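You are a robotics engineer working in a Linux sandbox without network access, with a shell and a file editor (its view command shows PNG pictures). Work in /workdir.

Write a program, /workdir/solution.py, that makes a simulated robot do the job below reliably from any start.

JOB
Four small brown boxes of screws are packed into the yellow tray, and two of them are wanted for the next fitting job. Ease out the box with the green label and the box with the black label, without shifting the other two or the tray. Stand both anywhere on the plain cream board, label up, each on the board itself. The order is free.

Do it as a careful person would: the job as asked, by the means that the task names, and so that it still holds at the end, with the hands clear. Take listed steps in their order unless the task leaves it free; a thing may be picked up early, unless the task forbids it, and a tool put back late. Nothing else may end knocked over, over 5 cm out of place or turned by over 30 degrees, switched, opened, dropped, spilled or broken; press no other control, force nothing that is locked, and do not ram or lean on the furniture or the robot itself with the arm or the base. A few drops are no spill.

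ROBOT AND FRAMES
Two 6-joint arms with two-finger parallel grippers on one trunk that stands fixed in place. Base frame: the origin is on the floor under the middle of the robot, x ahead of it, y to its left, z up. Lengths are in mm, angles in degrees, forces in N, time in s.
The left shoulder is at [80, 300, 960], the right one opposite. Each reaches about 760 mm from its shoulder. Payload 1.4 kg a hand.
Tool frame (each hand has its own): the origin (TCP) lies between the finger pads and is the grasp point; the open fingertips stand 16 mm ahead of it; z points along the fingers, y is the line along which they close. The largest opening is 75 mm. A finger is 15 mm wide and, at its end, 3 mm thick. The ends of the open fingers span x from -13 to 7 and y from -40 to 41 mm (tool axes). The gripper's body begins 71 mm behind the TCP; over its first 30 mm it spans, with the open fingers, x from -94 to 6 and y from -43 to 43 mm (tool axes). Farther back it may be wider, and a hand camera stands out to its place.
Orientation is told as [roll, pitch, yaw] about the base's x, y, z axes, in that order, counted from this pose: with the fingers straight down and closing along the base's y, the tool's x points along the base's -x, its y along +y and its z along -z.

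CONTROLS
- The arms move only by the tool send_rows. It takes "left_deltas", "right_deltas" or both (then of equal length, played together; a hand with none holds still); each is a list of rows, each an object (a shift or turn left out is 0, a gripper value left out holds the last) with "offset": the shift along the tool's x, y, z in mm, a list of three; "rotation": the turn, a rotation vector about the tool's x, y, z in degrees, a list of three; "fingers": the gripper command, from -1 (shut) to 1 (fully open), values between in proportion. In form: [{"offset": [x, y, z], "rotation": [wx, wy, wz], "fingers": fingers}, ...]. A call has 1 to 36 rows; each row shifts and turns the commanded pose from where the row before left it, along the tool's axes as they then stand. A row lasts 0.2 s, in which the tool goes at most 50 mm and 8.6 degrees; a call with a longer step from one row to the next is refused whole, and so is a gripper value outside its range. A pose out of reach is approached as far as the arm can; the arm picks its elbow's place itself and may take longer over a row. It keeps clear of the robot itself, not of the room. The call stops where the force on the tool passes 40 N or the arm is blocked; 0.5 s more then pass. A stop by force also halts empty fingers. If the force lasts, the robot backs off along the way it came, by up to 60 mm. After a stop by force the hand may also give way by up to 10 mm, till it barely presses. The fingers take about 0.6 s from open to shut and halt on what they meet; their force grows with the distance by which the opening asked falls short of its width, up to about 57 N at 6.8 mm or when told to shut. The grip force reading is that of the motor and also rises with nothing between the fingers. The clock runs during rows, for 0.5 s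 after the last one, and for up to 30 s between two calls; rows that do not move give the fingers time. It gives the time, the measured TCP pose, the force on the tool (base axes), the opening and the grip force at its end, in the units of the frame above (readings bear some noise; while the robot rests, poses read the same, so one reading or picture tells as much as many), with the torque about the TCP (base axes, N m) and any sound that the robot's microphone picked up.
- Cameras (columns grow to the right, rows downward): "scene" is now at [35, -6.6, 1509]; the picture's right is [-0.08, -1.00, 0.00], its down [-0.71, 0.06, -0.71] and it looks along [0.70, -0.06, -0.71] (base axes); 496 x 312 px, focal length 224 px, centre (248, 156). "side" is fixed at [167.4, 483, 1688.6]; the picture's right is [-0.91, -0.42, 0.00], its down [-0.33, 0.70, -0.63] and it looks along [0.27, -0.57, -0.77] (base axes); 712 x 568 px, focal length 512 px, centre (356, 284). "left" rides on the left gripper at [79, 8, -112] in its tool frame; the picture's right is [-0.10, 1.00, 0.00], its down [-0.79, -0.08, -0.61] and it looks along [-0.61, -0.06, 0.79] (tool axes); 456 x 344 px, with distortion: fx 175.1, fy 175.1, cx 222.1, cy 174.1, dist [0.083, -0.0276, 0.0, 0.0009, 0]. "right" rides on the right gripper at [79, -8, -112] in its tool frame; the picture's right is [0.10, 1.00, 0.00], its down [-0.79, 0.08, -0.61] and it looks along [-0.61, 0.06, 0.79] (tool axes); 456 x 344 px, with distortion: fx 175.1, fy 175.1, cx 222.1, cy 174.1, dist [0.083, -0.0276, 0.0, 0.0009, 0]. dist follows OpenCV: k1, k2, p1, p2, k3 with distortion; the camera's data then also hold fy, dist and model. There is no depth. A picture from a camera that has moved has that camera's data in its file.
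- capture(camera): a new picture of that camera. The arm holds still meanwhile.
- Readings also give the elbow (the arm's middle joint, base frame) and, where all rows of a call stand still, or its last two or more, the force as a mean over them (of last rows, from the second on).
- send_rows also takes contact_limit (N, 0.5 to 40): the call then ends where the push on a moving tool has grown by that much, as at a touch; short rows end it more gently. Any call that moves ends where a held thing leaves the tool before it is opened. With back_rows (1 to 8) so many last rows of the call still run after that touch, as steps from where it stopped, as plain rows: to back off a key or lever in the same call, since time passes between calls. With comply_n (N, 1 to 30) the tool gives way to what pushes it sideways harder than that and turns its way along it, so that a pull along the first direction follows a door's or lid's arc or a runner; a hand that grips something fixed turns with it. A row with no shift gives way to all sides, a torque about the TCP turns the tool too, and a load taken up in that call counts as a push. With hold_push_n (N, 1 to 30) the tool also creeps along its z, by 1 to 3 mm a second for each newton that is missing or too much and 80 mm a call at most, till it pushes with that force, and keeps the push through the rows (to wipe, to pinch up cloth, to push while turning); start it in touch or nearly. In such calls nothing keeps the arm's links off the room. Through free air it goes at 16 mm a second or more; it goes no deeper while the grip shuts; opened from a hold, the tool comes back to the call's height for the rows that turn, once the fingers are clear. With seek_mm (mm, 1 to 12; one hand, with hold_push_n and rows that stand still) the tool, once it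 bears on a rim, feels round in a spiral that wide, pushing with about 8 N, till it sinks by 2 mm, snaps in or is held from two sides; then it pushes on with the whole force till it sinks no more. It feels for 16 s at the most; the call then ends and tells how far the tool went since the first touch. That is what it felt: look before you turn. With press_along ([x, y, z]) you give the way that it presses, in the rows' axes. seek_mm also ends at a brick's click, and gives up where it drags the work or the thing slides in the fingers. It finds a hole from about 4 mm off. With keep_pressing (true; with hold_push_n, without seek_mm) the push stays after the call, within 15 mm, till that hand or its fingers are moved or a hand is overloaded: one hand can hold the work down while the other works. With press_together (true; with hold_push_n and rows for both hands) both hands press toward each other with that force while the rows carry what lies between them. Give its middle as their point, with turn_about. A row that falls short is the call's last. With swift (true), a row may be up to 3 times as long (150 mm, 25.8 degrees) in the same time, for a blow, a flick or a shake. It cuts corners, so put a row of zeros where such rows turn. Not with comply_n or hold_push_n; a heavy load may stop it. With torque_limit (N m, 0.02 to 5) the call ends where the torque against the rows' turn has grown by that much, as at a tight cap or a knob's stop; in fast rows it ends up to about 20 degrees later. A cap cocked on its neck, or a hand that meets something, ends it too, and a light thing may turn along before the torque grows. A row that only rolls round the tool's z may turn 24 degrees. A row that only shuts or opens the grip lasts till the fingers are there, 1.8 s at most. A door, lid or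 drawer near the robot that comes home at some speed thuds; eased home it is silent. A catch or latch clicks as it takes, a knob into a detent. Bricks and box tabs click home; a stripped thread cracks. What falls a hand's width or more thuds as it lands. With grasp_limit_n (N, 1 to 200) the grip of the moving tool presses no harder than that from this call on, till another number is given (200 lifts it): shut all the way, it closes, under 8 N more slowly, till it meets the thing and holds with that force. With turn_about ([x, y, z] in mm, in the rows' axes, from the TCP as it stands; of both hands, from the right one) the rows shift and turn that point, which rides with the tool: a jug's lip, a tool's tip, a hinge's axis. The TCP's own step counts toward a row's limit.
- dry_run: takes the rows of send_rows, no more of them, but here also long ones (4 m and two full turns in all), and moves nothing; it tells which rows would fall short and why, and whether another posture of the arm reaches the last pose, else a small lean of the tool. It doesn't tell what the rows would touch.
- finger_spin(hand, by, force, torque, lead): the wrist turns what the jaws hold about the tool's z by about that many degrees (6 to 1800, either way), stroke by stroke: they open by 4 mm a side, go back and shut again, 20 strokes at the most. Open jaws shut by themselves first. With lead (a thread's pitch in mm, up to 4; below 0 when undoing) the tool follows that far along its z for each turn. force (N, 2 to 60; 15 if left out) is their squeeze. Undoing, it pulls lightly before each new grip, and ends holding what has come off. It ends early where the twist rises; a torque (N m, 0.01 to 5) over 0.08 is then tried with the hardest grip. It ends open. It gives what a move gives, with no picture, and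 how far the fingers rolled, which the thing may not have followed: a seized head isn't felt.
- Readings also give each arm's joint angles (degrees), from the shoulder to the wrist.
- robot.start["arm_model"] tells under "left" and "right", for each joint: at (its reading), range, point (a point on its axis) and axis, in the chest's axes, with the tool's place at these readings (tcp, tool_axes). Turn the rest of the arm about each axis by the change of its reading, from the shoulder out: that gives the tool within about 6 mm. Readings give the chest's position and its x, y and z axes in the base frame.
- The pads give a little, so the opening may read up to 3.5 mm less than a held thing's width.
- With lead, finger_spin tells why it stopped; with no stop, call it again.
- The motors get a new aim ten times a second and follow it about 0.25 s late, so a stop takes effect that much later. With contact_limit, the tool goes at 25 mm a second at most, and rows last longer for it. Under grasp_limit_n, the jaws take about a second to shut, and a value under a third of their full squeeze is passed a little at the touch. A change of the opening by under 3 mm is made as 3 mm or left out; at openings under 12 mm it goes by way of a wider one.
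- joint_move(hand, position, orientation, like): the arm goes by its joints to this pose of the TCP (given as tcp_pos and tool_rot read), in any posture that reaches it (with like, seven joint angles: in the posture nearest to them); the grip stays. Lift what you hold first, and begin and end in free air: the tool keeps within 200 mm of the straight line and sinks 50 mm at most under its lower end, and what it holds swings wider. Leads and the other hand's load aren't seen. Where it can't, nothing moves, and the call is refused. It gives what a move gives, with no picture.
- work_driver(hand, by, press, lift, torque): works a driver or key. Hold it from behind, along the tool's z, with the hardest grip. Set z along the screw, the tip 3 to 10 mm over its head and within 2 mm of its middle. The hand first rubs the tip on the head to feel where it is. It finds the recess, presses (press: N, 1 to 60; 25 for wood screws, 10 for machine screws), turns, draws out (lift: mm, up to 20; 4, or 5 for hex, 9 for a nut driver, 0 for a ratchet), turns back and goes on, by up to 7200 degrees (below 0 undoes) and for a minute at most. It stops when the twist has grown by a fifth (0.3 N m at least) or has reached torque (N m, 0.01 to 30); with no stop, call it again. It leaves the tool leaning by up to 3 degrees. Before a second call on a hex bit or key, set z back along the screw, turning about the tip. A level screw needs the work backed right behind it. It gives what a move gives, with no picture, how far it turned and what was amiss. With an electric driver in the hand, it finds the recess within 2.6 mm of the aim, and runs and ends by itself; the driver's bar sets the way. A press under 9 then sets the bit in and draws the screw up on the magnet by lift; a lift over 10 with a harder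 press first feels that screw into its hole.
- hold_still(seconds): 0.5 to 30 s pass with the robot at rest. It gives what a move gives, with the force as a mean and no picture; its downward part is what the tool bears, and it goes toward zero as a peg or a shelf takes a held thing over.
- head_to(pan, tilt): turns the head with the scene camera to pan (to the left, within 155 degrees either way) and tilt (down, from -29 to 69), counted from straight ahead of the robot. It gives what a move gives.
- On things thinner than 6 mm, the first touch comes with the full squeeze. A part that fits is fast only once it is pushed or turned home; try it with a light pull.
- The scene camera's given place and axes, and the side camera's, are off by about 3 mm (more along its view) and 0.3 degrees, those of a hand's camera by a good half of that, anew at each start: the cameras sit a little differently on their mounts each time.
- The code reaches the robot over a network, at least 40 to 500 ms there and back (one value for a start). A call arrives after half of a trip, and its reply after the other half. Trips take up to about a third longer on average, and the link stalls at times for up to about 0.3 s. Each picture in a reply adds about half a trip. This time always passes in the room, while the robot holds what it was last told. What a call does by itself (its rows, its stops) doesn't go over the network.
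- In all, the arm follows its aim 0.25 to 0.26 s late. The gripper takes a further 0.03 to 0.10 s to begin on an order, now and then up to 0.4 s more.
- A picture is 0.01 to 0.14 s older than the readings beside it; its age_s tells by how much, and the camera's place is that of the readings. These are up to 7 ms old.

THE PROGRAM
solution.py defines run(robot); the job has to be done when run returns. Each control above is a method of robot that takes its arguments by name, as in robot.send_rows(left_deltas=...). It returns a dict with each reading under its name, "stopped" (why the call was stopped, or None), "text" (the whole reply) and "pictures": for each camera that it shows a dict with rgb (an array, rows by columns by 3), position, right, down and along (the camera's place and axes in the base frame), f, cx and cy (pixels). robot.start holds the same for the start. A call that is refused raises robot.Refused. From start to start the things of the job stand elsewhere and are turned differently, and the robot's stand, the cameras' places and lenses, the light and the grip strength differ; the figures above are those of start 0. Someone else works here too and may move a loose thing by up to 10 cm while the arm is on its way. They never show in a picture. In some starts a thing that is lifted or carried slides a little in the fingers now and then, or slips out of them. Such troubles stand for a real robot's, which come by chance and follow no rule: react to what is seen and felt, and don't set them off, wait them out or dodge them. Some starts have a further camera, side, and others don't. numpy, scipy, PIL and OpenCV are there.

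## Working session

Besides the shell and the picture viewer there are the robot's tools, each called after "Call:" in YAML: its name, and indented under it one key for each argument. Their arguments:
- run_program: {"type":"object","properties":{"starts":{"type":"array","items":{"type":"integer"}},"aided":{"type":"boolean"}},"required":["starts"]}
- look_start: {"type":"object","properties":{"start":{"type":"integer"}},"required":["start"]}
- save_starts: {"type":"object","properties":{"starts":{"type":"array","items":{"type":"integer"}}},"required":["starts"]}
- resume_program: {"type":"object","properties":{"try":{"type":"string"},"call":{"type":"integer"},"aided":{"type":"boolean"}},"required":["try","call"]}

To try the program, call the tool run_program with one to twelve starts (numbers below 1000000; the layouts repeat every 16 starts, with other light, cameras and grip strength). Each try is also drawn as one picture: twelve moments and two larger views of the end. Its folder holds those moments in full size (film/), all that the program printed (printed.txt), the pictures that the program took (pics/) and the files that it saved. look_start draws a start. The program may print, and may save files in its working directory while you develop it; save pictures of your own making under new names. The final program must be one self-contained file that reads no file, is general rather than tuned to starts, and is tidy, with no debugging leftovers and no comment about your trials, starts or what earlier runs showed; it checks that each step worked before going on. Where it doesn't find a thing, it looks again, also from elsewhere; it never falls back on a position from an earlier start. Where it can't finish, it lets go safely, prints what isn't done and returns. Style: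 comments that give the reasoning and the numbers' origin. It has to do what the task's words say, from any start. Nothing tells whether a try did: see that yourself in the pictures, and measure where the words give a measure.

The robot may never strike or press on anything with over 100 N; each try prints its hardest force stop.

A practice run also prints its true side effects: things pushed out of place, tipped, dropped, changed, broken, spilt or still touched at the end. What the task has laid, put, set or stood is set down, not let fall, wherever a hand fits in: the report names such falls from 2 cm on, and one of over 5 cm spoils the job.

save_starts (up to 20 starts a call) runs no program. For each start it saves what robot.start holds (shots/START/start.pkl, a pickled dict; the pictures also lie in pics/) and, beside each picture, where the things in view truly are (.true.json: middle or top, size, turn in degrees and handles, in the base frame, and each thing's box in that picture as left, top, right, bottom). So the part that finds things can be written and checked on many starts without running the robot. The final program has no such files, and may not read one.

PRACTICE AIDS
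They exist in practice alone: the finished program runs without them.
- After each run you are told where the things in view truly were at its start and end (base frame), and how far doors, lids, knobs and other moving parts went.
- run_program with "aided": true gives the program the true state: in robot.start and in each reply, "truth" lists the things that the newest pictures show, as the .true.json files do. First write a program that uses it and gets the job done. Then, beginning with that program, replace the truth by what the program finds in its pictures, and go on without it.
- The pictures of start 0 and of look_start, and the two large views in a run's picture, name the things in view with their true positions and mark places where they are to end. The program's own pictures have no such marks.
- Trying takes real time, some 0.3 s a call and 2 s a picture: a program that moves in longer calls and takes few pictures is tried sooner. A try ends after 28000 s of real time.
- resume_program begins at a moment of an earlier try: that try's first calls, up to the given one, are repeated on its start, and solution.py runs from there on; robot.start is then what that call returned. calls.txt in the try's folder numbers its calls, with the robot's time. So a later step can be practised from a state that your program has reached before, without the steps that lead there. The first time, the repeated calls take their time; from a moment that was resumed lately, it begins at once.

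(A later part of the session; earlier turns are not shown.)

Call:
run_program:
  starts: [1001,1002,1004,1005,1010,1011,1012,1013]
  aided: true

```text
start 1001: the program ran to its end; ended at 449 s after 214 calls; force stops 0; side effects: none; picture: runs/020_start1001/film.png
truly, at the start (base frame, mm): box of three and a half by sixteen screws middle [480.0, -223.0, 930.0], turned 180.0 degrees; cream panel offcut middle [410.0, 104.0, 909.0], turned -173.0 degrees; box of five by seventy screws middle [480.0, -297.0, 930.0], turned 180.0 degrees; box of four by thirty screws middle [480.0, -371.0, 930.0], turned 180.0 degrees; dowelled frame middle [420.0, -721.0, 915.0], turned -90.0 degrees; parts tray middle [480.0, -260.0, 917.0], turned 90.0 degrees; abrasives drawer middle [539.0, 386.0, 782.0], slid to 0.0 (shut 0.0, open 336.0); open-ended spanner middle [535.0, -671.0, 902.0], turned -86.0 degrees; hinge borer middle [610.0, 500.0, 1089.0], turned -90.0 degrees; hinge borer bit middle [648.0, 500.0, 1015.0], turned to 0.0 degrees (shut 0.0, open 360.0); hinge borer switch middle [697.0, 355.0, 968.0], turned to -8.0 degrees (shut -8.0, open 8.0); box of four by forty screws middle [480.0, -149.0, 930.0], turned -180.0 degrees; frame stile middle [420.0, -834.0, 915.0], slid to 0.0 (shut 0.0, open 12.0); hinge borer head middle [675.0, 500.0, 1117.0], slid to -0.0 (shut 0.0, open 69.0)
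truly, at the end (base frame, mm): box of three and a half by sixteen screws middle [433.0, 4.0, 945.0], turned -140.0 degrees; cream panel offcut middle [410.0, 104.0, 909.0], turned -173.0 degrees; box of five by seventy screws middle [398.0, 102.0, 945.0], turned -130.0 degrees; box of four by thirty screws middle [480.0, -371.0, 930.0], turned 180.0 degrees; dowelled frame middle [420.0, -721.0, 915.0], turned -90.0 degrees; parts tray middle [480.0, -260.0, 917.0], turned 90.0 degrees; open-ended spanner middle [535.0, -671.0, 902.0], turned -86.0 degrees; borer clamp arm middle [580.0, 677.0, 1014.0], turned to 84.4 degrees (shut -2.0, open 87.0); hinge borer middle [610.0, 500.0, 1089.0], turned -90.0 degrees; hinge borer bit middle [648.0, 500.0, 1015.0], turned to 0.0 degrees (shut 0.0, open 360.0); borer toggle clamp middle [580.0, 716.0, 1008.0], turned to 85.0 degrees (shut 0.0, open 85.0); abrasives drawer middle [539.0, 386.0, 782.0], slid to 0.0 (shut 0.0, open 336.0); box of four by forty screws middle [481.0, -148.0, 930.0], turned -180.0 degrees; frame stile middle [420.0, -834.0, 915.0], slid to 0.0 (shut 0.0, open 12.0); hinge borer head middle [675.0, 500.0, 1117.0], slid to -0.0 (shut 0.0, open 69.0); worktop joint middle [660.0, -627.0, 919.0], turned -90.0 degrees
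truly, parts that move: abrasives drawer slides from 0 (shut) to 336 (open) mm: 0 at the start, 0 to 0 on the way, 0 at the end; hinge borer bit turns from 0 (shut) to 360 (open) degrees: 0 at the start, 0 to 0 on the way, 0 at the end; hinge borer switch turns from -8 (shut) to 8 (open) degrees: -8 at the start, -8 to -8 on the way, -8 at the end; frame stile slides from 0 (shut) to 12 (open) mm: 0 at the start, 0 to 0 on the way, 0 at the end; hinge borer head slides from 0 (shut) to 69 (open) mm: -0 at the start, -0 to -0 on the way, -0 at the end; borer clamp arm turns from -2 (shut) to 87 (open) degrees: 84.4 at the start, 84.4 to 84.4 on the way, 84.4 at the end; borer toggle clamp turns from 0 (shut) to 85 (open) degrees: 85 at the start, 85 to 85 on the way, 85 at the end; edging drawer slides from 0 (shut) to 336 (open) mm: 0 at the start, 0 to 0 on the way, 0 at the end
Setback: DROP ('green', 80)
Setback: dropped at 87
Setback: the green box is no longer where it was seen
Setback: stopped in row 9 (right hand): the held thing left the tool
Setback: stopped in row 5 (right hand): the held thing left the tool
Setback: stopped in row 14 (right hand): the held thing left the tool
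Setback: stopped in row 1 (right hand): the held thing left the tool
Done: both boxes stand on the board.

start 1002: the program ran to its end; ended at 159 s after 86 calls; force stops 0; side effects: none; picture: runs/020_start1002/film.png
truly, at the start (base frame, mm): box of three and a half by sixteen screws middle [530.0, -123.0, 930.0], turned 180.0 degrees; cream panel offcut middle [489.0, 197.0, 909.0], turned 0.0 degrees; box of five by seventy screws middle [530.0, -197.0, 930.0], turned 180.0 degrees; box of four by thirty screws middle [530.0, -271.0, 930.0], turned 180.0 degrees; parts tray middle [530.0, -160.0, 917.0], turned 90.0 degrees; box of four by forty screws middle [530.0, -49.0, 930.0], turned -180.0 degrees; dowelled frame middle [470.0, -621.0, 915.0], turned -90.0 degrees; abrasives drawer middle [589.0, 486.0, 782.0], slid to 0.0 (shut 0.0, open 336.0); edging drawer middle [589.0, -47.0, 782.0], slid to 0.0 (shut 0.0, open 336.0); open-ended spanner middle [585.0, -571.0, 902.0], turned -86.0 degrees; disc sander switch middle [657.0, 70.0, 917.0], turned to -8.0 degrees (shut -8.0, open 8.0)
truly, at the end (base frame, mm): box of three and a half by sixteen screws middle [471.0, 190.0, 945.0], turned -129.0 degrees; cream panel offcut middle [489.0, 197.0, 909.0], turned 0.0 degrees; box of five by seventy screws middle [497.0, 91.0, 945.0], turned -153.0 degrees; dowelled frame middle [470.0, -621.0, 915.0], turned -90.0 degrees; box of four by thirty screws middle [530.0, -271.0, 930.0], turned 180.0 degrees; frame stile middle [470.0, -734.0, 915.0], slid to 0.0 (shut 0.0, open 12.0); open-ended spanner middle [585.0, -571.0, 902.0], turned -86.0 degrees; abrasives drawer middle [589.0, 486.0, 782.0], slid to 0.0 (shut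 0.0, open 336.0); parts tray middle [530.0, -160.0, 917.0], turned 90.0 degrees
truly, parts that move: abrasives drawer slides from 0 (shut) to 336 (open) mm: 0 at the start, 0 to 0 on the way, 0 at the end; edging drawer slides from 0 (shut) to 336 (open) mm: 0 at the start, 0 to 0 on the way, 0 at the end; disc sander switch turns from -8 (shut) to 8 (open) degrees: -8 at the start, -8 to -8 on the way, -8 at the end; frame stile slides from 0 (shut) to 12 (open) mm: 0 at the start, 0 to 0 on the way, 0 at the end; edging iron dial turns from 0 (shut) to 120 (open) degrees: 0 at the start, 0 to 0 on the way, 0 at the end; disc sander disc turns from 0 (shut) to 360 (open) degrees: -0 at the start, -0 to -0 on the way, -0 at the end; worktop bolt nut turns from 0 (shut) to 1080 (open) degrees: -0 at the start, -0 to -0 on the way, -0 at the end; hinge borer switch turns from -8 (shut) to 8 (open) degrees: -8 at the start, -8 to -8 on the way, -8 at the end
Setback: DROP ('green', 110)
Setback: dropped at 116
Done: both boxes stand on the board.

start 1004: the program ran to its end; ended at 910 s after 290 calls; force stops 0; side effects: box of x screws tipped; picture: runs/020_start1004/film.png
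truly, at the start (base frame, mm): box of three and a half by sixteen screws middle [530.0, -223.0, 930.0], turned 180.0 degrees; cream panel offcut middle [444.0, 107.0, 909.0], turned -4.0 degrees; box of five by seventy screws middle [530.0, -297.0, 930.0], turned 180.0 degrees; parts tray middle [530.0, -260.0, 917.0], turned 90.0 degrees; box of four by thirty screws middle [530.0, -371.0, 930.0], turned 180.0 degrees; box of four by forty screws middle [530.0, -149.0, 930.0], turned -180.0 degrees; abrasives drawer middle [589.0, 386.0, 782.0], slid to 0.0 (shut 0.0, open 336.0); edging drawer middle [589.0, -147.0, 782.0], slid to 0.0 (shut 0.0, open 336.0); hinge borer middle [660.0, 500.0, 1089.0], turned -90.0 degrees; dowelled frame middle [470.0, -721.0, 915.0], turned -90.0 degrees; disc sander switch middle [657.0, -30.0, 917.0], turned to -8.0 degrees (shut -8.0, open 8.0)
truly, at the end (base frame, mm): box of three and a half by sixteen screws middle [435.0, 128.0, 945.0], turned -133.0 degrees; cream panel offcut middle [444.0, 107.0, 909.0], turned -4.0 degrees; box of five by seventy screws middle [530.0, -297.0, 930.0], turned 180.0 degrees; box of four by thirty screws middle [530.0, -371.0, 930.0], turned 180.0 degrees; dowelled frame middle [470.0, -721.0, 915.0], turned -90.0 degrees; parts tray middle [530.0, -260.0, 917.0], turned 90.0 degrees; abrasives drawer middle [589.0, 386.0, 782.0], slid to 0.0 (shut 0.0, open 336.0); frame stile middle [470.0, -834.0, 915.0], slid to 0.0 (shut 0.0, open 12.0); borer clamp arm middle [630.0, 677.0, 1014.0], turned to 84.4 degrees (shut -2.0, open 87.0); box of four by forty screws middle [530.0, -149.0, 930.0], turned 180.0 degrees
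truly, parts that move: abrasives drawer slides from 0 (shut) to 336 (open) mm: 0 at the start, 0 to 0 on the way, 0 at the end; edging drawer slides from 0 (shut) to 336 (open) mm: 0 at the start, 0 to 0 on the way, 0 at the end; disc sander switch turns from -8 (shut) to 8 (open) degrees: -8 at the start, -8 to -8 on the way, -8 at the end; borer clamp arm turns from -2 (shut) to 87 (open) degrees: 84.4 at the start, 84.4 to 84.4 on the way, 84.4 at the end; frame stile slides from 0 (shut) to 12 (open) mm: 0 at the start, 0 to 0 on the way, 0 at the end; edging iron dial turns from 0 (shut) to 120 (open) degrees: 0 at the start, 0 to 0 on the way, 0 at the end; disc sander disc turns from 0 (shut) to 360 (open) degrees: -0 at the start, -0 to -0 on the way, -0 at the end; worktop bolt nut turns from 0 (shut) to 1080 (open) degrees: -0 at the start, -0 to -0 on the way, -0 at the end
Setback: DROP ('green', 158)
Setback: stopped in row 5 (right hand): the held thing left the tool
Setback: dropped at 154
Setback: not found: board, green
Setback: not found: board
Setback: not found: board
Setback: not found: board
Setback: not found: board
Setback: not found: board, green
Setback: not found: board, green
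Setback: not found: board, green
Setback: not found: board, green
Setback: not found: board
Setback: not found: board
Setback: not found: board
Setback: not found: board
Setback: not found: board, green
Setback: not found: board, green
Not done: the box with the green label was not seen standing on the board.
Not done: the box with the black label was not seen standing on the board.

start 1005: the program ran to its end; ended at 213 s after 114 calls; force stops 0; side effects: none; picture: runs/020_start1005/film.png
truly, at the start (base frame, mm): box of three and a half by sixteen screws middle [530.0, -223.0, 930.0], turned 180.0 degrees; cream panel offcut middle [507.0, 117.0, 909.0], turned -1.0 degrees; box of five by seventy screws middle [530.0, -297.0, 930.0], turned 180.0 degrees; parts tray middle [530.0, -260.0, 917.0], turned 90.0 degrees; box of four by thirty screws middle [530.0, -371.0, 930.0], turned 180.0 degrees; box of four by forty screws middle [530.0, -149.0, 930.0], turned -180.0 degrees; abrasives drawer middle [589.0, 386.0, 782.0], slid to 0.0 (shut 0.0, open 336.0); edging drawer middle [589.0, -147.0, 782.0], slid to 0.0 (shut 0.0, open 336.0); hinge borer middle [660.0, 500.0, 1089.0], turned -90.0 degrees; dowelled frame middle [470.0, -721.0, 915.0], turned -90.0 degrees; disc sander switch middle [657.0, -30.0, 917.0], turned to -8.0 degrees (shut -8.0, open 8.0)
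truly, at the end (base frame, mm): box of three and a half by sixteen screws middle [491.0, 113.0, 945.0], turned -137.0 degrees; cream panel offcut middle [507.0, 117.0, 909.0], turned -1.0 degrees; box of five by seventy screws middle [510.0, 13.0, 945.0], turned -145.0 degrees; box of four by thirty screws middle [530.0, -371.0, 930.0], turned 180.0 degrees; dowelled frame middle [470.0, -721.0, 915.0], turned -90.0 degrees; parts tray middle [530.0, -260.0, 917.0], turned 90.0 degrees; open-ended spanner middle [585.0, -671.0, 902.0], turned -86.0 degrees; abrasives drawer middle [589.0, 386.0, 782.0], slid to 0.0 (shut 0.0, open 336.0); borer clamp arm middle [630.0, 677.0, 1014.0], turned to 84.4 degrees (shut -2.0, open 87.0); box of four by forty screws middle [530.0, -149.0, 930.0], turned -180.0 degrees; hinge borer middle [660.0, 500.0, 1089.0], turned -90.0 degrees; frame stile middle [470.0, -834.0, 915.0], slid to 0.0 (shut 0.0, open 12.0); hinge borer bit middle [698.0, 500.0, 1015.0], turned to 0.0 degrees (shut 0.0, open 360.0)
truly, parts that move: abrasives drawer slides from 0 (shut) to 336 (open) mm: 0 at the start, 0 to 0 on the way, 0 at the end; edging drawer slides from 0 (shut) to 336 (open) mm: 0 at the start, 0 to 0 on the way, 0 at the end; disc sander switch turns from -8 (shut) to 8 (open) degrees: -8 at the start, -8 to -8 on the way, -8 at the end; borer clamp arm turns from -2 (shut) to 87 (open) degrees: 84.4 at the start, 84.4 to 84.4 on the way, 84.4 at the end; hinge borer bit turns from 0 (shut) to 360 (open) degrees: 0 at the start, 0 to 0 on the way, 0 at the end; frame stile slides from 0 (shut) to 12 (open) mm: 0 at the start, 0 to 0 on the way, 0 at the end; edging iron dial turns from 0 (shut) to 120 (open) degrees: 0 at the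 start, 0 to 0 on the way, 0 at the end; disc sander disc turns from 0 (shut) to 360 (open) degrees: -0 at the start, -0 to -0 on the way, -0 at the end
Setback: DROP ('green', 172)
Setback: dropped at 179
Done: both boxes stand on the board.

start 1010: the program ran to its end; ended at 226 s after 123 calls; force stops 0; side effects: none; picture: runs/020_start1010/film.png
truly, at the start (base frame, mm): box of three and a half by sixteen screws middle [480.0, -173.0, 930.0], turned 180.0 degrees; cream panel offcut middle [419.0, 167.0, 909.0], turned 0.0 degrees; box of five by seventy screws middle [480.0, -247.0, 930.0], turned 180.0 degrees; box of four by thirty screws middle [480.0, -321.0, 930.0], turned 180.0 degrees; dowelled frame middle [420.0, -671.0, 915.0], turned -90.0 degrees; parts tray middle [480.0, -210.0, 917.0], turned 90.0 degrees; open-ended spanner middle [535.0, -621.0, 902.0], turned -86.0 degrees; abrasives drawer middle [539.0, 436.0, 782.0], slid to 0.0 (shut 0.0, open 336.0); frame stile middle [420.0, -784.0, 915.0], slid to 0.0 (shut 0.0, open 12.0); hinge borer switch middle [697.0, 405.0, 968.0], turned to -8.0 degrees (shut -8.0, open 8.0); hinge borer middle [610.0, 550.0, 1089.0], turned -90.0 degrees; hinge borer bit middle [648.0, 550.0, 1015.0], turned to 0.0 degrees (shut 0.0, open 360.0); disc sander switch middle [607.0, 20.0, 917.0], turned to -8.0 degrees (shut -8.0, open 8.0); box of four by forty screws middle [480.0, -99.0, 930.0], turned -180.0 degrees; worktop joint middle [660.0, -577.0, 919.0], turned -90.0 degrees
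truly, at the end (base frame, mm): box of three and a half by sixteen screws middle [408.0, 171.0, 945.0], turned -142.0 degrees; cream panel offcut middle [419.0, 167.0, 909.0], turned 0.0 degrees; box of five by seventy screws middle [423.0, 68.0, 945.0], turned -151.0 degrees; box of four by thirty screws middle [480.0, -322.0, 930.0], turned -180.0 degrees; dowelled frame middle [420.0, -671.0, 915.0], turned -90.0 degrees; open-ended spanner middle [535.0, -621.0, 902.0], turned -86.0 degrees; parts tray middle [480.0, -212.0, 917.0], turned 90.0 degrees; frame stile middle [420.0, -784.0, 915.0], slid to 0.0 (shut 0.0, open 12.0); abrasives drawer middle [539.0, 436.0, 782.0], slid to 0.0 (shut 0.0, open 336.0); hinge borer middle [610.0, 550.0, 1089.0], turned -90.0 degrees; hinge borer bit middle [648.0, 550.0, 1015.0], turned to 0.0 degrees (shut 0.0, open 360.0); borer clamp arm middle [580.0, 727.0, 1014.0], turned to 84.4 degrees (shut -2.0, open 87.0); worktop joint middle [660.0, -577.0, 919.0], turned -90.0 degrees; box of four by forty screws middle [479.0, -103.0, 930.0], turned -178.0 degrees; hinge borer head middle [675.0, 550.0, 1117.0], slid to -0.0 (shut 0.0, open 69.0); borer toggle clamp middle [580.0, 766.0, 1008.0], turned to 85.0 degrees (shut 0.0, open 85.0)
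truly, parts that move: abrasives drawer slides from 0 (shut) to 336 (open) mm: 0 at the start, 0 to 0 on the way, 0 at the end; frame stile slides from 0 (shut) to 12 (open) mm: 0 at the start, 0 to 0 on the way, 0 at the end; hinge borer switch turns from -8 (shut) to 8 (open) degrees: -8 at the start, -8 to -8 on the way, -8 at the end; hinge borer bit turns from 0 (shut) to 360 (open) degrees: 0 at the start, 0 to 0 on the way, 0 at the end; disc sander switch turns from -8 (shut) to 8 (open) degrees: -8 at the start, -8 to -8 on the way, -8 at the end; borer clamp arm turns from -2 (shut) to 87 (open) degrees: 84.4 at the start, 84.4 to 84.4 on the way, 84.4 at the end; hinge borer head slides from 0 (shut) to 69 (open) mm: -0 at the start, -0 to -0 on the way, -0 at the end; borer toggle clamp turns from 0 (shut) to 85 (open) degrees: 85 at the start, 85 to 85 on the way, 85 at the end
Setback: DROP ('black', 150)
Setback: dropped at 151
Done: both boxes stand on the board.

start 1011: the program ran to its end; ended at 754 s after 224 calls; force stops 0; side effects: box of five by seventy screws was let fall 5 cm into its place; picture: runs/020_start1011/film.png
truly, at the start (base frame, mm): box of three and a half by sixteen screws middle [580.0, -223.0, 930.0], turned 180.0 degrees; cream panel offcut middle [593.0, 110.0, 909.0], turned -180.0 degrees; box of five by seventy screws middle [580.0, -297.0, 930.0], turned 180.0 degrees; parts tray middle [580.0, -260.0, 917.0], turned 90.0 degrees; box of four by thirty screws middle [580.0, -371.0, 930.0], turned 180.0 degrees; box of four by forty screws middle [580.0, -149.0, 930.0], turned -180.0 degrees; abrasives drawer middle [639.0, 386.0, 782.0], slid to 0.0 (shut 0.0, open 336.0); edging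 drawer middle [639.0, -147.0, 782.0], slid to 0.0 (shut 0.0, open 336.0)
truly, at the end (base frame, mm): box of three and a half by sixteen screws middle [572.0, 71.0, 945.0], turned -159.0 degrees; cream panel offcut middle [593.0, 110.0, 909.0], turned -180.0 degrees; box of five by seventy screws middle [607.0, -15.0, 945.0], turned -169.0 degrees; box of four by thirty screws middle [580.0, -372.0, 930.0], turned -180.0 degrees; dowelled frame middle [520.0, -721.0, 915.0], turned -90.0 degrees; parts tray middle [579.0, -261.0, 917.0], turned 90.0 degrees; box of four by forty screws middle [563.0, -172.0, 930.0], turned 165.0 degrees
truly, parts that move: abrasives drawer slides from 0 (shut) to 336 (open) mm: 0 at the start, 0 to 0 on the way, 0 at the end; edging drawer slides from 0 (shut) to 336 (open) mm: 0 at the start, 0 to 0 on the way, 0 at the end; disc sander switch turns from -8 (shut) to 8 (open) degrees: -8 at the start, -8 to -8 on the way, -8 at the end; edging iron dial turns from 0 (shut) to 120 (open) degrees: 0 at the start, 0 to 0 on the way, 0 at the end; disc sander disc turns from 0 (shut) to 360 (open) degrees: -0 at the start, -0 to -0 on the way, -0 at the end; worktop bolt nut turns from 0 (shut) to 1080 (open) degrees: -0 at the start, -0 to -0 on the way, -0 at the end; hinge borer switch turns from -8 (shut) to 8 (open) degrees: -8 at the start, -8 to -8 on the way, -8 at the end; driver bits drawer slides from 0 (shut) to 125 (open) mm: 0 at the start, 0 to 0 on the way, 0 at the end
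Setback: DROP ('black', 185)
Setback: dropped at 195
Setback: the black box and a free place on the board are not both within reach
Setback: stopped in row 3 (right hand): the arm was blocked
Setback: stopped in row 4 (right hand): the arm was blocked
Setback: the black box is not found where it fell
Setback: the black box is not found where it fell
Setback: the black box is not found where it fell
Done: both boxes stand on the board.

start 1012: the program ran to its end; ended at 179 s after 85 calls; force stops 0; side effects: none; picture: runs/020_start1012/film.png
truly, at the start (base frame, mm): box of three and a half by sixteen screws middle [530.0, -223.0, 930.0], turned 180.0 degrees; cream panel offcut middle [531.0, 99.0, 909.0], turned -179.0 degrees; box of five by seventy screws middle [530.0, -297.0, 930.0], turned 180.0 degrees; parts tray middle [530.0, -260.0, 917.0], turned 90.0 degrees; box of four by thirty screws middle [530.0, -371.0, 930.0], turned 180.0 degrees; box of four by forty screws middle [530.0, -149.0, 930.0], turned -180.0 degrees; abrasives drawer middle [589.0, 386.0, 782.0], slid to 0.0 (shut 0.0, open 336.0); edging drawer middle [589.0, -147.0, 782.0], slid to 0.0 (shut 0.0, open 336.0); hinge borer middle [660.0, 500.0, 1089.0], turned -90.0 degrees; dowelled frame middle [470.0, -721.0, 915.0], turned -90.0 degrees; disc sander switch middle [657.0, -30.0, 917.0], turned to -8.0 degrees (shut -8.0, open 8.0)
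truly, at the end (base frame, mm): box of three and a half by sixteen screws middle [515.0, 94.0, 945.0], turned -140.0 degrees; cream panel offcut middle [531.0, 99.0, 909.0], turned -179.0 degrees; box of five by seventy screws middle [531.0, -10.0, 945.0], turned -164.0 degrees; box of four by thirty screws middle [530.0, -371.0, 930.0], turned 180.0 degrees; dowelled frame middle [470.0, -721.0, 915.0], turned -90.0 degrees; parts tray middle [530.0, -260.0, 917.0], turned 90.0 degrees; open-ended spanner middle [585.0, -671.0, 902.0], turned -86.0 degrees; borer clamp arm middle [630.0, 677.0, 1014.0], turned to 84.4 degrees (shut -2.0, open 87.0); abrasives drawer middle [589.0, 386.0, 782.0], slid to 0.0 (shut 0.0, open 336.0); box of four by forty screws middle [530.0, -149.0, 930.0], turned 180.0 degrees; hinge borer middle [660.0, 500.0, 1089.0], turned -90.0 degrees; frame stile middle [470.0, -834.0, 915.0], slid to 0.0 (shut 0.0, open 12.0); hinge borer bit middle [698.0, 500.0, 1015.0], turned to 0.0 degrees (shut 0.0, open 360.0)
truly, parts that move: abrasives drawer slides from 0 (shut) to 336 (open) mm: 0 at the start, 0 to 0 on the way, 0 at the end; edging drawer slides from 0 (shut) to 336 (open) mm: 0 at the start, 0 to 0 on the way, 0 at the end; disc sander switch turns from -8 (shut) to 8 (open) degrees: -8 at the start, -8 to -8 on the way, -8 at the end; borer clamp arm turns from -2 (shut) to 87 (open) degrees: 84.4 at the start, 84.4 to 84.4 on the way, 84.4 at the end; hinge borer bit turns from 0 (shut) to 360 (open) degrees: 0 at the start, 0 to 0 on the way, 0 at the end; frame stile slides from 0 (shut) to 12 (open) mm: 0 at the start, 0 to 0 on the way, 0 at the end; edging iron dial turns from 0 (shut) to 120 (open) degrees: 0 at the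 start, 0 to 0 on the way, 0 at the end; disc sander disc turns from 0 (shut) to 360 (open) degrees: -0 at the start, -0 to -0 on the way, -0 at the end
Setback: DROP ('green', 150)
Setback: dropped at 149
Done: both boxes stand on the board.

start 1013: the program ran to its end; ended at 1015 s after 396 calls; force stops 0; side effects: none; picture: runs/020_start1013/film.png
truly, at the start (base frame, mm): box of three and a half by sixteen screws middle [530.0, -123.0, 930.0], turned 180.0 degrees; cream panel offcut middle [488.0, 210.0, 909.0], turned -3.0 degrees; box of five by seventy screws middle [530.0, -197.0, 930.0], turned 180.0 degrees; box of four by thirty screws middle [530.0, -271.0, 930.0], turned 180.0 degrees; parts tray middle [530.0, -160.0, 917.0], turned 90.0 degrees; box of four by forty screws middle [530.0, -49.0, 930.0], turned -180.0 degrees; dowelled frame middle [470.0, -621.0, 915.0], turned -90.0 degrees; abrasives drawer middle [589.0, 486.0, 782.0], slid to 0.0 (shut 0.0, open 336.0); open-ended spanner middle [585.0, -571.0, 902.0], turned -86.0 degrees; edging drawer middle [589.0, -47.0, 782.0], slid to 0.0 (shut 0.0, open 336.0); disc sander switch middle [657.0, 70.0, 917.0], turned to -8.0 degrees (shut -8.0, open 8.0)
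truly, at the end (base frame, mm): box of three and a half by sixteen screws middle [466.0, 257.0, 945.0], turned 167.0 degrees; cream panel offcut middle [488.0, 210.0, 909.0], turned -3.0 degrees; box of five by seventy screws middle [530.0, -197.0, 930.0], turned 180.0 degrees; dowelled frame middle [470.0, -621.0, 915.0], turned -90.0 degrees; frame stile middle [470.0, -734.0, 915.0], slid to 0.0 (shut 0.0, open 12.0); box of four by thirty screws middle [530.0, -271.0, 930.0], turned 180.0 degrees; open-ended spanner middle [585.0, -571.0, 902.0], turned -86.0 degrees; abrasives drawer middle [589.0, 486.0, 782.0], slid to 0.0 (shut 0.0, open 336.0); parts tray middle [530.0, -160.0, 917.0], turned 90.0 degrees
truly, parts that move: abrasives drawer slides from 0 (shut) to 336 (open) mm: 0 at the start, 0 to 0 on the way, 0 at the end; edging drawer slides from 0 (shut) to 336 (open) mm: 0 at the start, 0 to 0 on the way, 0 at the end; disc sander switch turns from -8 (shut) to 8 (open) degrees: -8 at the start, -8 to -8 on the way, -8 at the end; frame stile slides from 0 (shut) to 12 (open) mm: 0 at the start, 0 to 0 on the way, 0 at the end; edging iron dial turns from 0 (shut) to 120 (open) degrees: 0 at the start, 0 to 0 on the way, 0 at the end; disc sander disc turns from 0 (shut) to 360 (open) degrees: -0 at the start, -0 to -0 on the way, -0 at the end; worktop bolt nut turns from 0 (shut) to 1080 (open) degrees: -0 at the start, -0 to -0 on the way, -0 at the end; hinge borer switch turns from -8 (shut) to 8 (open) degrees: -8 at the start, -8 to -8 on the way, -8 at the end
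Setback: DROP ('green', 178)
Setback: stopped in row 3 (right hand): the held thing left the tool
Setback: stopped in row 3 (right hand): the held thing left the tool
Setback: dropped at 183
Setback: the place for the box is no longer where it was seen
Setback: the place for the box is no longer where it was seen
Setback: the place for the box is no longer where it was seen
Setback: the place for the box is no longer where it was seen
Setback: the place for the box is no longer where it was seen
Setback: the place for the box is no longer where it was seen
Setback: stopped in row 3 (right hand): the held thing left the tool
Setback: a pose is out of the arm's reach
Setback: a pose is out of the arm's reach
Setback: a pose is out of the arm's reach
Setback: a pose is out of the arm's reach
Setback: a pose is out of the arm's reach
Setback: a pose is out of the arm's reach
Setback: stopped in row 1 (left hand): the held thing left the tool
Not done: the box with the green label was not seen standing on the board.
Not done: the box with the black label was not seen standing on the board.
```

```bash
cd /workdir/runs; grep -A150 "dropped at" 020_start1004/dev.txt | grep -vE "^\[|miss|held" | cut -c1-250 | head -70
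```

```text
Setback: dropped at 154
  slab tray 0.94 0.99 [ 542.9 -268.   917.5] [ 544. -272.  918.]
  slab board 0.76 0.81 [452.6 108.5 909. ] [449.4 110.6 918. ]
 #20 survey  tray:0.99/35[ 543. -268.  918.]-0 board:0.81/29[453. 108. 909.]-4 blue:1.00/16[ 542. -381.  930.]-1 purple:0.95/20[ 541. -154.  930.]0 black:1.00/20[ 542. -305.  930.]0
 #21 far err [12.4 -1.   9.9] [ 0.7 -3.2  1.1] step [12.4 -1.   9.9  0.7 -3.2  1.1] tray:0.80/20 board:0.74/38 purple:0.91/32 black:0.83/11
  fallen 18.5 [24.5 36.4] x11 lid 0 [487.  -27.9 945.5] [ 0.   0.  14.9]
  fallen 16.0 [22.1 34.4] x1 lid 0 [501.1 -65.6 936. ] [15.3  0.3  1.2]
 #22 far err [11.6  0.7 12.2] [ 1.1 -2.1  0.8] step [-1.3  1.8  2.9  0.4  1.1 -0.3] tray:0.92/34 board:0.78/49 purple:1.00/32 black:0.82/16
  fallen 16.0 [16. 16.] x7 lid 0 [487.1 -27.1 945.5] [ 0.   0.  13.8]
  fallen 14.6 [17.3 22.6] x1 lid 1 [456.2 -94.1 933. ] [ 0.   0.  18.7]
  gaps [30. 30.]
  plan green (42, 25, 16, 26)
 #23 far err [ 7.5  2.  11.7] [ 1.  -2.9  0.6] step [-0.4  3.5 -3.1  0.4 -0.6 -0.3] board:1.00/16 green:0.72/43
 #24 look err [ 5.1  4.4 12.1] [ 0.9 -3.2  0.9] step [-2.4  2.3  0.4 -0.2 -0.4  0.3] board:0.88/18 green:0.69/41
 #25 look err [ 5.1  4.3 11.9] [ 0.8 -3.4  0.8] step [-0.2 -0.2 -0.  -0.1 -0.2 -0. ] board:0.77/19 green:0.69/40
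 #26 look err [ 6.2  2.7 11.7] [ 0.9 -3.3  0.6] step [ 1.1 -1.6 -0.2  0.   0.1 -0.2] board:0.82/19 green:0.71/42
 #27 look err [ 7.1  2.3 11.2] [ 0.9 -2.9  0.4] step [ 1.  -0.4 -0.6  0.1  0.4 -0.2] board:0.70/22 green:0.77/38
 #28 look err [ 7.9  4.4 10.1] [ 0.9 -3.9  0.6] step [ 0.9  2.1 -1.1 -0.  -1.   0.2] board:0.71/26 green:0.84/34
   TRUTH green [475.0, -22.0, 946.0] -166 180
 #29 look err [ 6.9  4.7 10.5] [ 0.8 -4.3  0.8] step [-1.   0.2  0.4 -0.1 -0.4  0.1] board:0.74/26 green:0.85/33
   TRUTH green [475.0, -23.0, 949.0] -166 180
   TRUTH green [479.0, -19.0, 956.0] -166 179
   TRUTH green [476.0, -21.0, 973.0] -166 180
 #31 look err [ 3.5  7.4 12.5] [ 0.3 -3.8  0.4] step [-3.4  2.8  2.  -0.5  0.5 -0.4] board:1.00/21
  spot [442.7 113.7 945.5] 47 reserve 59
   TRUTH green [438.0, 114.0, 965.0] -134 178
 #33 far err [ 7.1 -4.5 13.3] [ 1.2 -1.1  0.3] step [  8.2 -12.5   0.8  -1.1   2.    0. ] board:0.97/29
   TRUTH green [434.0, 128.0, 949.0] -133 176
 #35 look err [  6.3 -10.   12.7] [ 1.8 -1.4  1.6] step [-0.1 -5.1 -0.8  0.6 -0.3  1.2] board:0.76/25
   TRUTH green [434.0, 128.0, 949.0] -134 176
  borne -1.2 [-0.7 -0.3 -1.2 -0.2 -0.1 -0. ]
   TRUTH green [434.0, 127.0, 949.0] -134 176
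   TRUTH green [435.0, 128.0, 945.0] -133 180
  slab tray 0.94 0.99 [ 542.5 -267.6  917.5] [ 544. -272.  918.]
 #36 survey  tray:0.99/35[ 543. -268.  918.]0 blue:1.00/16[ 542. -381.  930.]-1 purple:0.97/20[ 541. -154.  930.]0 black:1.00/20[ 542. -305.  930.]-0
 #37 survey  tray:0.94/34[ 543. -268.  918.]0 purple:1.00/20[ 538. -154.  930.]0 blue:1.00/16[ 540. -380.  930.]-0 black:1.00/20[ 540. -305.  930.]0
 #38 survey  tray:0.99/39[ 543. -268.  918.]0 blue:1.00/22[ 544. -380.  930.]-1 purple:1.00/26[ 543. -154.  930.]0 black:0.96/26[ 543. -304.  930.]-1
 #39 survey  tray:0.40/79[ 543. -268.  918.]0 purple:1.00/35[ 535. -153.  930.]-0 black:1.00/38[ 535. -302.  930.]-0 blue:0.93/40[ 534. -376.  930.]-1
 #40 far err [ 6.7 -4.3 -6.1] [1.6 0.3 1.5] step [ 6.7 -4.3 -6.1  1.6  0.3  1.5] tray:0.98/26 purple:0.93/25 black:0.66/2
 #41 survey  tray:0.98/26[ 542. -267.  918.]0 purple:0.93/25[ 541. -154.  930.]-0
 #42 far err [ 9.9 -1.8  6.6] [ 0.3 -4.2  0.5] step [ 9.9 -1.8  6.6  0.3 -4.2  0.5] tray:0.88/42 purple:1.00/5 black:0.97/29 blue:1.00/27
 #43 survey  tray:0.88/42[ 544. -266.  918.]0 blue:1.00/27[ 541. -380.  930.]-1 black:0.97/29[ 541. -305.  930.]-0
Setback: not found: board, green
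  slab tray 0.94 1.0 [ 540.4 -267.2  917.5] [ 544. -272.  918.]
 #44 survey  tray:1.00/35[ 540. -267.  918.]0 blue:1.00/16[ 541. -381.  930.]-0 purple:1.00/20[ 541. -154.  930.]-0 black:0.97/20[ 541. -305.  930.]0
 #45 survey  tray:0.97/34[ 540. -267.  918.]0 purple:1.00/20[ 538. -154.  930.]1 blue:1.00/16[ 540. -380.  930.]-0 black:1.00/20[ 540. -305.  930.]0
 #46 survey  tray:0.94/39[ 540. -267.  918.]0 blue:1.00/22[ 544. -380.  930.]-1 purple:1.00/26[ 543. -154.  930.]1 black:0.94/26[ 543. -304.  930.]-0
 #47 survey  tray:0.33/79[ 540. -267.  918.]0 purple:1.00/35[ 535. -153.  930.]-0 black:1.00/38[ 535. -302.  930.]-0 blue:0.94/40[ 534. -376.  930.]-1
 #48 far err [ 6.5 -3.7 -5.4] [1.7 0.2 1.2] step [ 6.5 -3.7 -5.4  1.7  0.2  1.2] tray:0.96/26 purple:0.96/26 black:1.00/2
 #49 survey  tray:0.96/26[ 540. -267.  918.]-0 purple:0.98/26[ 540. -155.  930.]-0
 #50 far err [ 8.7 -2.5  6.6] [ 0.5 -4.2  0.8] step [ 8.7 -2.5  6.6  0.5 -4.2  0.8] tray:0.90/42 purple:1.00/4 black:0.95/29 blue:1.00/27
 #51 survey  tray:0.90/42[ 543. -266.  918.]0 black:0.95/29[ 540. -305.  930.]0 blue:1.00/27[ 541. -379.  930.]-1
Setback: not found: board
  slab tray 0.94 0.97 [ 539.4 -267.3  917.5] [ 544. -272.  918.]
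 #52 survey  tray:0.97/35[ 539. -267.  918.]-0 blue:1.00/16[ 542. -381.  930.]-0 purple:0.98/21[ 541. -154.  930.]-1 black:0.97/20[ 541. -305.  930.]-0
 #53 survey  tray:0.99/34[ 539. -267.  918.]-0 purple:1.00/20[ 539. -154.  930.]0 blue:1.00/16[ 540. -380.  930.]-1 black:0.97/20[ 539. -304.  930.]1
 #54 survey  tray:0.93/39[ 539. -267.  918.]-0 blue:1.00/22[ 544. -380.  930.]-1 purple:1.00/26[ 543. -154.  930.]0 black:0.94/26[ 543. -304.  930.]-0
 #55 survey  tray:0.12/79[ 539. -267.  918.]-0 purple:1.00/35[ 535. -153.  930.]-0 black:1.00/38[ 535. -302.  930.]-0 blue:0.94/40[ 534. -376.  930.]-0
 #56 far err [ 8.6 -2.3 -4.2] [1.9 0.2 0.8] step [ 8.6 -2.3 -4.2  1.9  0.2  0.8] tray:0.91/26 purple:0.93/26 black:1.00/2
 #57 survey  tray:0.91/26[ 539. -268.  918.]-1 purple:0.96/26[ 540. -155.  930.]-1
 #58 far err [ 8.3 -1.8  6.9] [ 0.5 -4.2  0.8] step [ 8.3 -1.8  6.9  0.5 -4.2  0.8] tray:0.88/45 purple:1.00/4 black:1.00/29 blue:1.00/27
 #59 survey  tray:0.88/45[ 543. -269.  918.]0 blue:1.00/27[ 540. -379.  930.]-1 black:1.00/29[ 540. -304.  930.]-0
Setback: not found: board
  slab tray 0.94 0.99 [ 542.  -267.4  917.5] [ 544. -272.  918.]
 #60 survey  tray:0.99/35[ 542. -267.  918.]-0 blue:1.00/16[ 541. -381.  930.]-1 purple:0.97/20[ 541. -154.  930.]0 black:1.00/20[ 541. -305.  930.]-0
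 #61 survey  tray:0.94/34[ 542. -267.  918.]-0 purple:0.98/20[ 538. -154.  930.]0 blue:1.00/16[ 540. -380.  930.]-0 black:1.00/20[ 539. -304.  930.]1
 #62 survey  tray:0.99/39[ 542. -267.  918.]-0 blue:1.00/22[ 544. -380.  930.]-1 purple:0.98/26[ 543. -154.  930.]-1 black:0.96/26[ 543. -304.  930.]-1
 #63 survey  tray:0.41/79[ 542. -267.  918.]-0 purple:1.00/35[ 535. -153.  930.]-0 black:1.00/38[ 535. -302.  930.]-0 blue:0.94/40[ 534. -376.  930.]-0
 #64 far err [ 8.1 -2.8 -5.5] [1.6 0.5 1.2] step [ 8.1 -2.8 -5.5  1.6  0.5  1.2] tray:0.96/26 purple:0.96/26 black:1.00/2
 #65 survey  tray:0.96/26[ 542. -267.  918.]0 purple:0.96/26[ 541. -155.  930.]-1
```

```bash
cd /workdir/runs; grep -A400 "dropped at" 020_start1013/dev.txt | grep -vE "^\[|  miss|held|lift miss" | cut -c1-230 | head -75
```

```text
Setback: dropped at 183
  slab tray 0.97 0.72 [ 525.6 -164.5  917.5] [ 528. -168.  918.]
  slab board 0.78 0.88 [485.8 206.9 909. ] [482.3 212.1 918. ]
 #25 survey  tray:0.72/36[ 526. -164.  918.]-0 board:0.88/35[486. 207. 909.]-3 blue:1.00/20[ 526. -271.  930.]-0 purple:1.00/26[526. -51. 930.]-1 black:0.96/26[ 526. -197.  930.]-1
 #26 far err [0.  1.9 0.3] [-1.1 -1.2  0.7] step [ 0.   1.9  0.3 -1.1 -1.2  0.7] tray:0.83/24 board:0.92/42 purple:0.94/30 black:1.00/7
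  fallen 17.8 [18.  18.5] x12 lid 1 [483.2  56.4 948. ] [0.  0.  9.9]
  fallen 16.4 [19.5 25.6] x2 lid 0 [526.4  31.  950.8] [17.3 -0.  -0.4]
  gaps [30. 30.]
  plan green (50, 16, 12, 22)
 #27 far err [0.7 0.2 1.4] [-1.4 -0.6  0.2] step [ 0.3 -1.5  0.7  0.1  0.3  0.2] board:1.00/10 green:1.00/26
 #28 look err [ 0.1 -0.4  1.4] [-1.3 -0.1 -0.3] step [-0.6 -0.6  0.   0.2  0.5 -0.5] board:1.00/10 green:0.89/33
 #29 look err [-0.5  0.1  0.3] [-1.4 -1.2  0.4] step [-0.7  0.5 -1.1 -0.1 -1.1  0.7] board:0.89/13 green:0.90/31
 #30 look err [-2.1  1.7  1.1] [-1.4 -1.2  0.6] step [-1.6  1.5  0.8 -0.  -0.   0.3] board:0.93/18 green:1.00/29
   TRUTH green [487.0, 59.0, 948.0] -170 90
 #31 look err [-2.9  1.3  1.5] [-1.5 -1.2  0.7] step [-0.8 -0.4  0.3 -0.  -0.1  0.1] board:0.89/20 green:1.00/28
   TRUTH green [486.0, 60.0, 950.0] -170 90
   TRUTH green [491.0, 63.0, 955.0] -170 89
   TRUTH green [488.0, 59.0, 991.0] -170 90
   TRUTH green [488.0, 59.0, 991.0] -170 89
 #33 look err [-3.8  0.7  1. ] [-1.6 -1.1  0.4] step [-0.8 -0.6 -0.5 -0.1  0.1 -0.3] board:1.00/16
  spot [465.7 145.  948. ] 47 reserve 51
   TRUTH green [468.0, 146.0, 966.0] -132 90
   TRUTH green [468.0, 153.0, 962.0] -133 35
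 #35 far err [-2.9 -3.  -0.1] [-1.3 -1.9 -0.2] step [-0.5 -0.3 -1.8 -0.7 -0.1  0.2] board:0.44/10
Setback: the place for the box is no longer where it was seen
   TRUTH green [484.0, 58.0, 980.0] -169 91
 #37 far err [-4.5 -1.7  0.5] [-1.5 -0.8  0.9] step [-1.5 -3.  -1.  -0.   0.4  0.2] board:0.84/15
  box miss [-3.3 -5.  32.9 -1.   1.8  0.7] aside 6.5 tol 4 weigh 2.9
   TRUTH green [490.0, 60.0, 948.0] -170 90
 #39 look err [-4.1 -0.8  0.9] [-1.7 -1.1  0.2] step [ 0.4  0.9  0.5 -0.2 -0.3 -0.6] board:0.91/14
  box miss [ 0.1  0.9  1.  -0.  -0.1 -0.8] aside 1.6 tol 4 weigh 2.9
   TRUTH green [490.0, 60.0, 948.0] -171 90
  borne -1.0 [ 0.1 -0.4 -1.7 -0.1 -0.4  0.1]
  slab tray 0.97 0.72 [ 525.8 -164.5  917.5] [ 528. -168.  918.]
  slab board 0.78 0.88 [485.8 207.  909. ] [482.3 212.1 918. ]
 #40 survey  tray:0.72/36[ 526. -165.  918.]0 board:0.88/35[486. 207. 909.]-3 blue:1.00/20[ 526. -271.  930.]-0 purple:1.00/26[526. -51. 930.]-0 black:0.96/26[ 526. -197.  930.]-0
 #41 far err [2.4 1.  0.7] [-1.  -1.1  1.4] step [ 2.4  1.   0.7 -1.  -1.1  1.4] tray:1.00/12 board:0.85/38 purple:0.87/35
  fallen 21.1 [21.8 23.3] x6 lid 1 [488.2  57.6 948. ] [0.  0.  9.9]
  fallen 15.0 [21.8 35.4] x5 lid -1 [488.2  57.6 948. ] [0.  0.  9.9]
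  gaps [30. 30.]
  plan green (50, 16, 12, 22)
 #42 far err [0.4 1.5 1.2] [-1.4 -0.6  1.2] step [-1.7  2.3 -0.4  0.5 -0.2  0.6] board:1.00/10 green:1.00/26
 #43 look err [1.1 0.  1. ] [-1.2 -0.   0.7] step [ 0.7 -1.5 -0.2  0.1  0.5 -0.6] board:1.00/11 green:1.00/33
 #44 look err [ 1.6 -0.5 -0.1] [-1.4 -1.   1.1] step [ 0.5 -0.5 -1.1 -0.1 -1.   0.4] board:0.82/15 green:0.93/31
 #45 look err [0.5 0.3 0.8] [-1.4 -1.2  1.2] step [-1.   0.8  0.9 -0.  -0.1  0.1] board:0.85/17 green:1.00/29
 #46 look err [-0.6  1.3  0.5] [-1.4 -1.1  1.3] step [-1.1  1.  -0.3  0.   0.1  0.1] board:0.81/21 green:1.00/28
   TRUTH green [490.0, 59.0, 948.0] -171 90
 #47 look err [-1.3  1.4  0.8] [-1.4 -1.2  1.4] step [-0.7  0.1  0.2 -0.1 -0.2  0.1] board:0.94/20 green:0.94/27
   TRUTH green [490.0, 59.0, 949.0] -171 90
   TRUTH green [493.0, 61.0, 959.0] -171 89
   TRUTH green [492.0, 61.0, 995.0] -171 89
 #49 look err [-3.3  2.   1.5] [-1.7 -0.9  1. ] step [-2.   0.5  0.7 -0.3  0.3 -0.4] board:0.86/17
  spot [466.3 140.8 948. ] 47 reserve 52
   TRUTH green [471.0, 143.0, 964.0] -133 90
   TRUTH green [464.0, 155.0, 957.0] -134 35
 #51 far err [-1.8  1.7  4.3] [-0.3 -2.4  0.3] step [ 0.3  3.7  1.4  0.1 -0.3  0.3] board:1.00/5
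Setback: the place for the box is no longer where it was seen
   TRUTH green [488.0, 58.0, 981.0] -170 91
 #53 far err [-2.3 -1.   1. ] [-1.5 -0.9  1.6] step [-1.  -2.4  0.3 -0.1  0.3  0.2] board:0.90/12
  box miss [-2.1 -4.  33.1 -0.8  1.5  0.4] aside 4.8 tol 4 weigh 2.5
   TRUTH green [492.0, 60.0, 949.0] -171 90
 #55 look err [-1.2 -0.5  0.6] [-1.6 -1.1  0.9] step [ 1.1  0.4 -0.4 -0.1 -0.2 -0.7] board:0.89/14
  box miss [ 1.4  0.4  0.2  0.2 -0.1 -0.8] aside 2.0 tol 4 weigh 2.7
  borne -0.8 [-0.3 -0.  -1.4  0.  -0.2  0.2]
   TRUTH green [492.0, 60.0, 948.0] -171 90
  slab tray 0.97 0.72 [ 531.2 -164.8  917.5] [ 528. -168.  918.]
  slab board 0.78 0.87 [485.9 207.  909. ] [482.3 212.1 918. ]
 #56 survey  tray:0.72/36[ 531. -165.  918.]0 board:0.87/35[486. 207. 909.]-3 blue:1.00/20[ 526. -271.  930.]-0 purple:1.00/26[526. -51. 930.]-1 black:0.96/26[ 526. -197.  930.]-1
 #57 far err [3.8 0.4 0.5] [-0.9 -1.3  1.8] step [ 3.8  0.4  0.5 -0.9 -1.3  1.8] tray:1.00/12 board:0.87/38 purple:0.86/37
  fallen 22.3 [22.6 23.1] x5 lid 1 [491.7  57.1 948. ] [ 0.   0.  10.1]
  fallen 16.3 [22.6 35.1] x5 lid -1 [491.7  57.1 948. ] [ 0.   0.  10.1]
  gaps [30. 30.]
  plan green (50, 16, 12, 22)
 #58 far err [1.7 1.1 1.2] [-1.4 -0.6  1.7] step [-1.1  3.2 -0.3  0.7 -0.   0.6] board:1.00/11 green:1.00/26
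 #59 look err [ 1.9 -0.6  1.2] [-1.4 -0.4  1.3] step [ 0.2 -1.6 -0.   0.   0.1 -0.4] board:1.00/11 green:1.00/32
```

```bash
cd /workdir/runs; grep -n "left the tool" 020_start1013/dev.txt | cut -c1-120; awk '/Setback: stopped in row 3/{c++} c>=3' 020_start1013/dev.txt | grep -vE "  miss|held|lift miss|slab" | cut -c1-200 | head -48
```

```text
38:[18] t=35.9 r 3 rows [533.6, -120.0, 979.3] [6.1, -57.5, -5.4] F [-2.2, -1.2, -1.4] gap 10.7 0.0 STOP stopped in row 
40:Setback: stopped in row 3 (right hand): the held thing left the tool; the commanded pose is now the measured one
71:[36] t=77.1 r 3 rows [539.7, -113.7, 993.0] [7.7, -57.9, -5.2] F [0.7, -0.3, 0.8] gap 10.7 0.1 STOP stopped in row 3 
73:Setback: stopped in row 3 (right hand): the held thing left the tool; the commanded pose is now the measured one
615:[285] t=603.5 r 3 rows [517.0, 76.9, 1012.1] [6.9, -55.8, 5.8] F [0.1, -0.5, 0.0] gap 29.6 0.0 STOP stopped in row 3
617:Setback: stopped in row 3 (right hand): the held thing left the tool; the commanded pose is now the measured one
789:[362] t=945.2 l 12 rows [521.0, 76.5, 1013.6] [-1.3, -47.8, 11.7] F [1.7, -0.6, -0.8] gap 10.7 0.0 STOP stopped in r
790:Setback: stopped in row 1 (left hand): the held thing left the tool; the commanded pose is now the measured one
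[286] t=605.9 r 8 rows [439.6, 59.0, 1079.7] [6.8, -55.6, 5.9] F [2.2, 1.5, 0.2] gap 0.0 19.6 
[287] t=610.2 r 18 rows [249.0, -470.0, 1037.4] [-0.2, -14.7, -35.0] F [-2.3, 4.1, -2.9] gap 0.0 20.1 
 #146 survey  tray:0.72/36[ 531. -164.  918.]0 board:0.97/35[486. 208. 909.]-3 blue:1.00/20[ 526. -271.  930.]-0 purple:1.00/26[526. -51. 930.]-1 black:0.98/26[ 526. -197.  930.]-0
[290] t=620.4 l 15 rows [438.5, 60.1, 1053.1] [-0.1, -26.4, 13.1] F [-8.2, 7.8, -6.3] gap 0.0 40.2 
CAL [ 0.  -0.6  1.5] 0.35 0.3
 #147 far err [-0.4 -3.5  0.7] [-0.7 -1.   1.6] step [-0.4 -3.5  0.7 -0.7 -1.   1.6] tray:0.73/38 board:0.96/54 purple:0.95/34 black:0.91/17
  fallen 14.2 [22.3 38.5] x1 lid -1 [518.3 -18.  988. ] [ 0.   0.  15.4]
  fallen 13.4 [20.  33.3] x1 lid -1 [520.    8.8 963.7] [28.8 -0.1  2.5]
[292] t=635.5 l 3 rows [407.2, 95.9, 1049.7] [0.9, -25.5, 10.9] F [6.7, -7.2, 5.4] gap 0.0 40.1 
 #148 far err [-2.3 -3.4  1.6] [-0.8 -0.9  1.1] step [-1.8  0.1  1.  -0.2  0.1 -0.5] tray:0.75/38 board:0.95/54 purple:0.92/32 black:0.91/12
  fallen 13.7 [24.3 45.3] x1 lid -1 [448.3  10.3 967. ] [15.3 -3.3 -1.7]
  fallen 13.5 [22.8 41.4] x1 lid -1 [458.4   8.1 947.6] [12.9  0.  -1.8]
[294] t=651.5 l 4 rows [429.5, 52.1, 1043.5] [1.8, -25.0, 10.7] F [-5.6, 5.6, -5.6] gap 0.0 39.8 
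Setback: a pose is out of the arm's reach
[295] t=655.3 l 15 rows [251.5, 469.1, 1038.4] [0.0, -14.9, 35.1] F [0.4, -1.2, -1.4] gap 0.0 39.9 
  anchor [0.1 0.  0.  0.1 0.1 0. ] clock: 656.2
left_tcp_pos: [251.6, 469.1, 1038.4]
left_tool_rot: [0.1, -14.9, 35.1]
left_contact_force: [0.1, -0.1, -0.6]
left_wrist_torque: [0.0, -0.02, 0.01]
left_finger_gap: 0.0
left_finger_force: 
 #149 survey  tray:0.72/36[ 526. -164.  918.]0 board:0.97/35[486. 208. 909.]-3 blue:1.00/20[ 526. -271.  930.]-0 purple:1.00/26[526. -51. 930.]-0 black:0.94/26[ 526. -197.  930.]-1
[299] t=666.7 l 15 rows [439.4, 59.2, 1054.3] [0.0, -26.9, 12.8] F [1.2, 0.0, 0.2] gap 0.0 39.7 
 #150 far err [-0.1 -2.1  2.4] [-0.8 -0.1  1.4] step [-0.1 -2.1  2.4 -0.8 -0.1  1.4] tray:0.83/36 board:0.96/53 purple:0.95/34 black:0.87/16
  fallen 14.1 [21.5 36.2] x1 lid 0 [495.4   4.2 965.1] [28.6 -0.8  2.1]
  fallen 13.7 [13.9 14.4] x14 lid 1 [515.3  76.6 948. ] [ 0.   0.  11.6]
[301] t=681.0 l 3 rows [409.1, 94.6, 1049.4] [0.7, -26.9, 10.9] F [4.0, -4.4, 3.6] gap 0.0 39.9 
 #151 far err [-2.3 -1.9  3.7] [-1.1 -0.2  0.8] step [-2.1  0.3  1.3 -0.3 -0.1 -0.6] tray:0.79/39 board:0.96/55 purple:0.93/32 black:0.91/12
  fallen 15.5 [25.4 45.2] x1 lid 0 [442.2  11.7 970.1] [12.1 -3.8  1.2]
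  fallen 13.8 [19.  29.4] x1 lid 1 [447.9   9.1 966. ] [22.2 -0.2 -3.8]
[303] t=697.8 l 4 rows [437.2, 42.7, 1048.1] [0.9, -27.3, 10.9] F [-3.0, 4.8, -3.2] gap 0.0 40.1 
Setback: a pose is out of the arm's reach
[304] t=701.5 l 15 rows [249.6, 467.6, 1038.9] [-0.1, -15.0, 35.5] F [-1.6, -4.6, -4.0] gap 0.0 39.7 
  anchor [ 0.  -0.1  0.   0.1  0.1  0. ] clock: 702.5
left_tcp_pos: [249.6, 467.5, 1038.9]
left_tool_rot: [0.0, -15.0, 35.5]
left_contact_force: [1.4, -0.2, -0.3]
left_wrist_torque: [0.0, 0.01, 0.05]
left_finger_gap: 0.0
left_finger_force: 3
 #152 survey  tray:0.69/36[ 531. -164.  918.]0 board:0.97/35[486. 208. 909.]-3 blue:0.97/20[ 526. -271.  930.]-0 purple:1.00/26[526. -51. 930.]-0 black:0.96/26[ 526. -197.  930.]-0
[308] t=712.8 l 15 rows [438.5, 59.5, 1052.8] [0.2, -26.8, 12.6] F [-8.2, 7.5, -6.4] gap 0.0 39.5 
 #153 far err [-0.5 -3.2  0.6] [-0.7 -1.1  1.6] step [-0.5 -3.2  0.6 -0.7 -1.1  1.6] tray:0.84/38 board:0.96/54 purple:0.96/34 black:0.93/17
  fallen 12.3 [21.  38.4] x1 lid -1 [518.4 -19.4 988. ] [ 0.   0.  13.7]
  fallen 12.0 [13.5 16.7] x3 lid 1 [532.4   8.9 933. ] [ 0.   0.  -1.1]
[310] t=727.6 l 3 rows [408.2, 96.0, 1051.4] [0.8, -26.0, 10.8] F [5.9, -6.0, 5.2] gap 0.0 39.8 
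 #154 far err [-2.2 -3.2  2. ] [-0.9 -0.8  1.2] step [-1.6  0.   1.4 -0.2  0.3 -0.4] tray:0.80/38 board:0.96/55 purple:0.94/32 black:1.00/12
```

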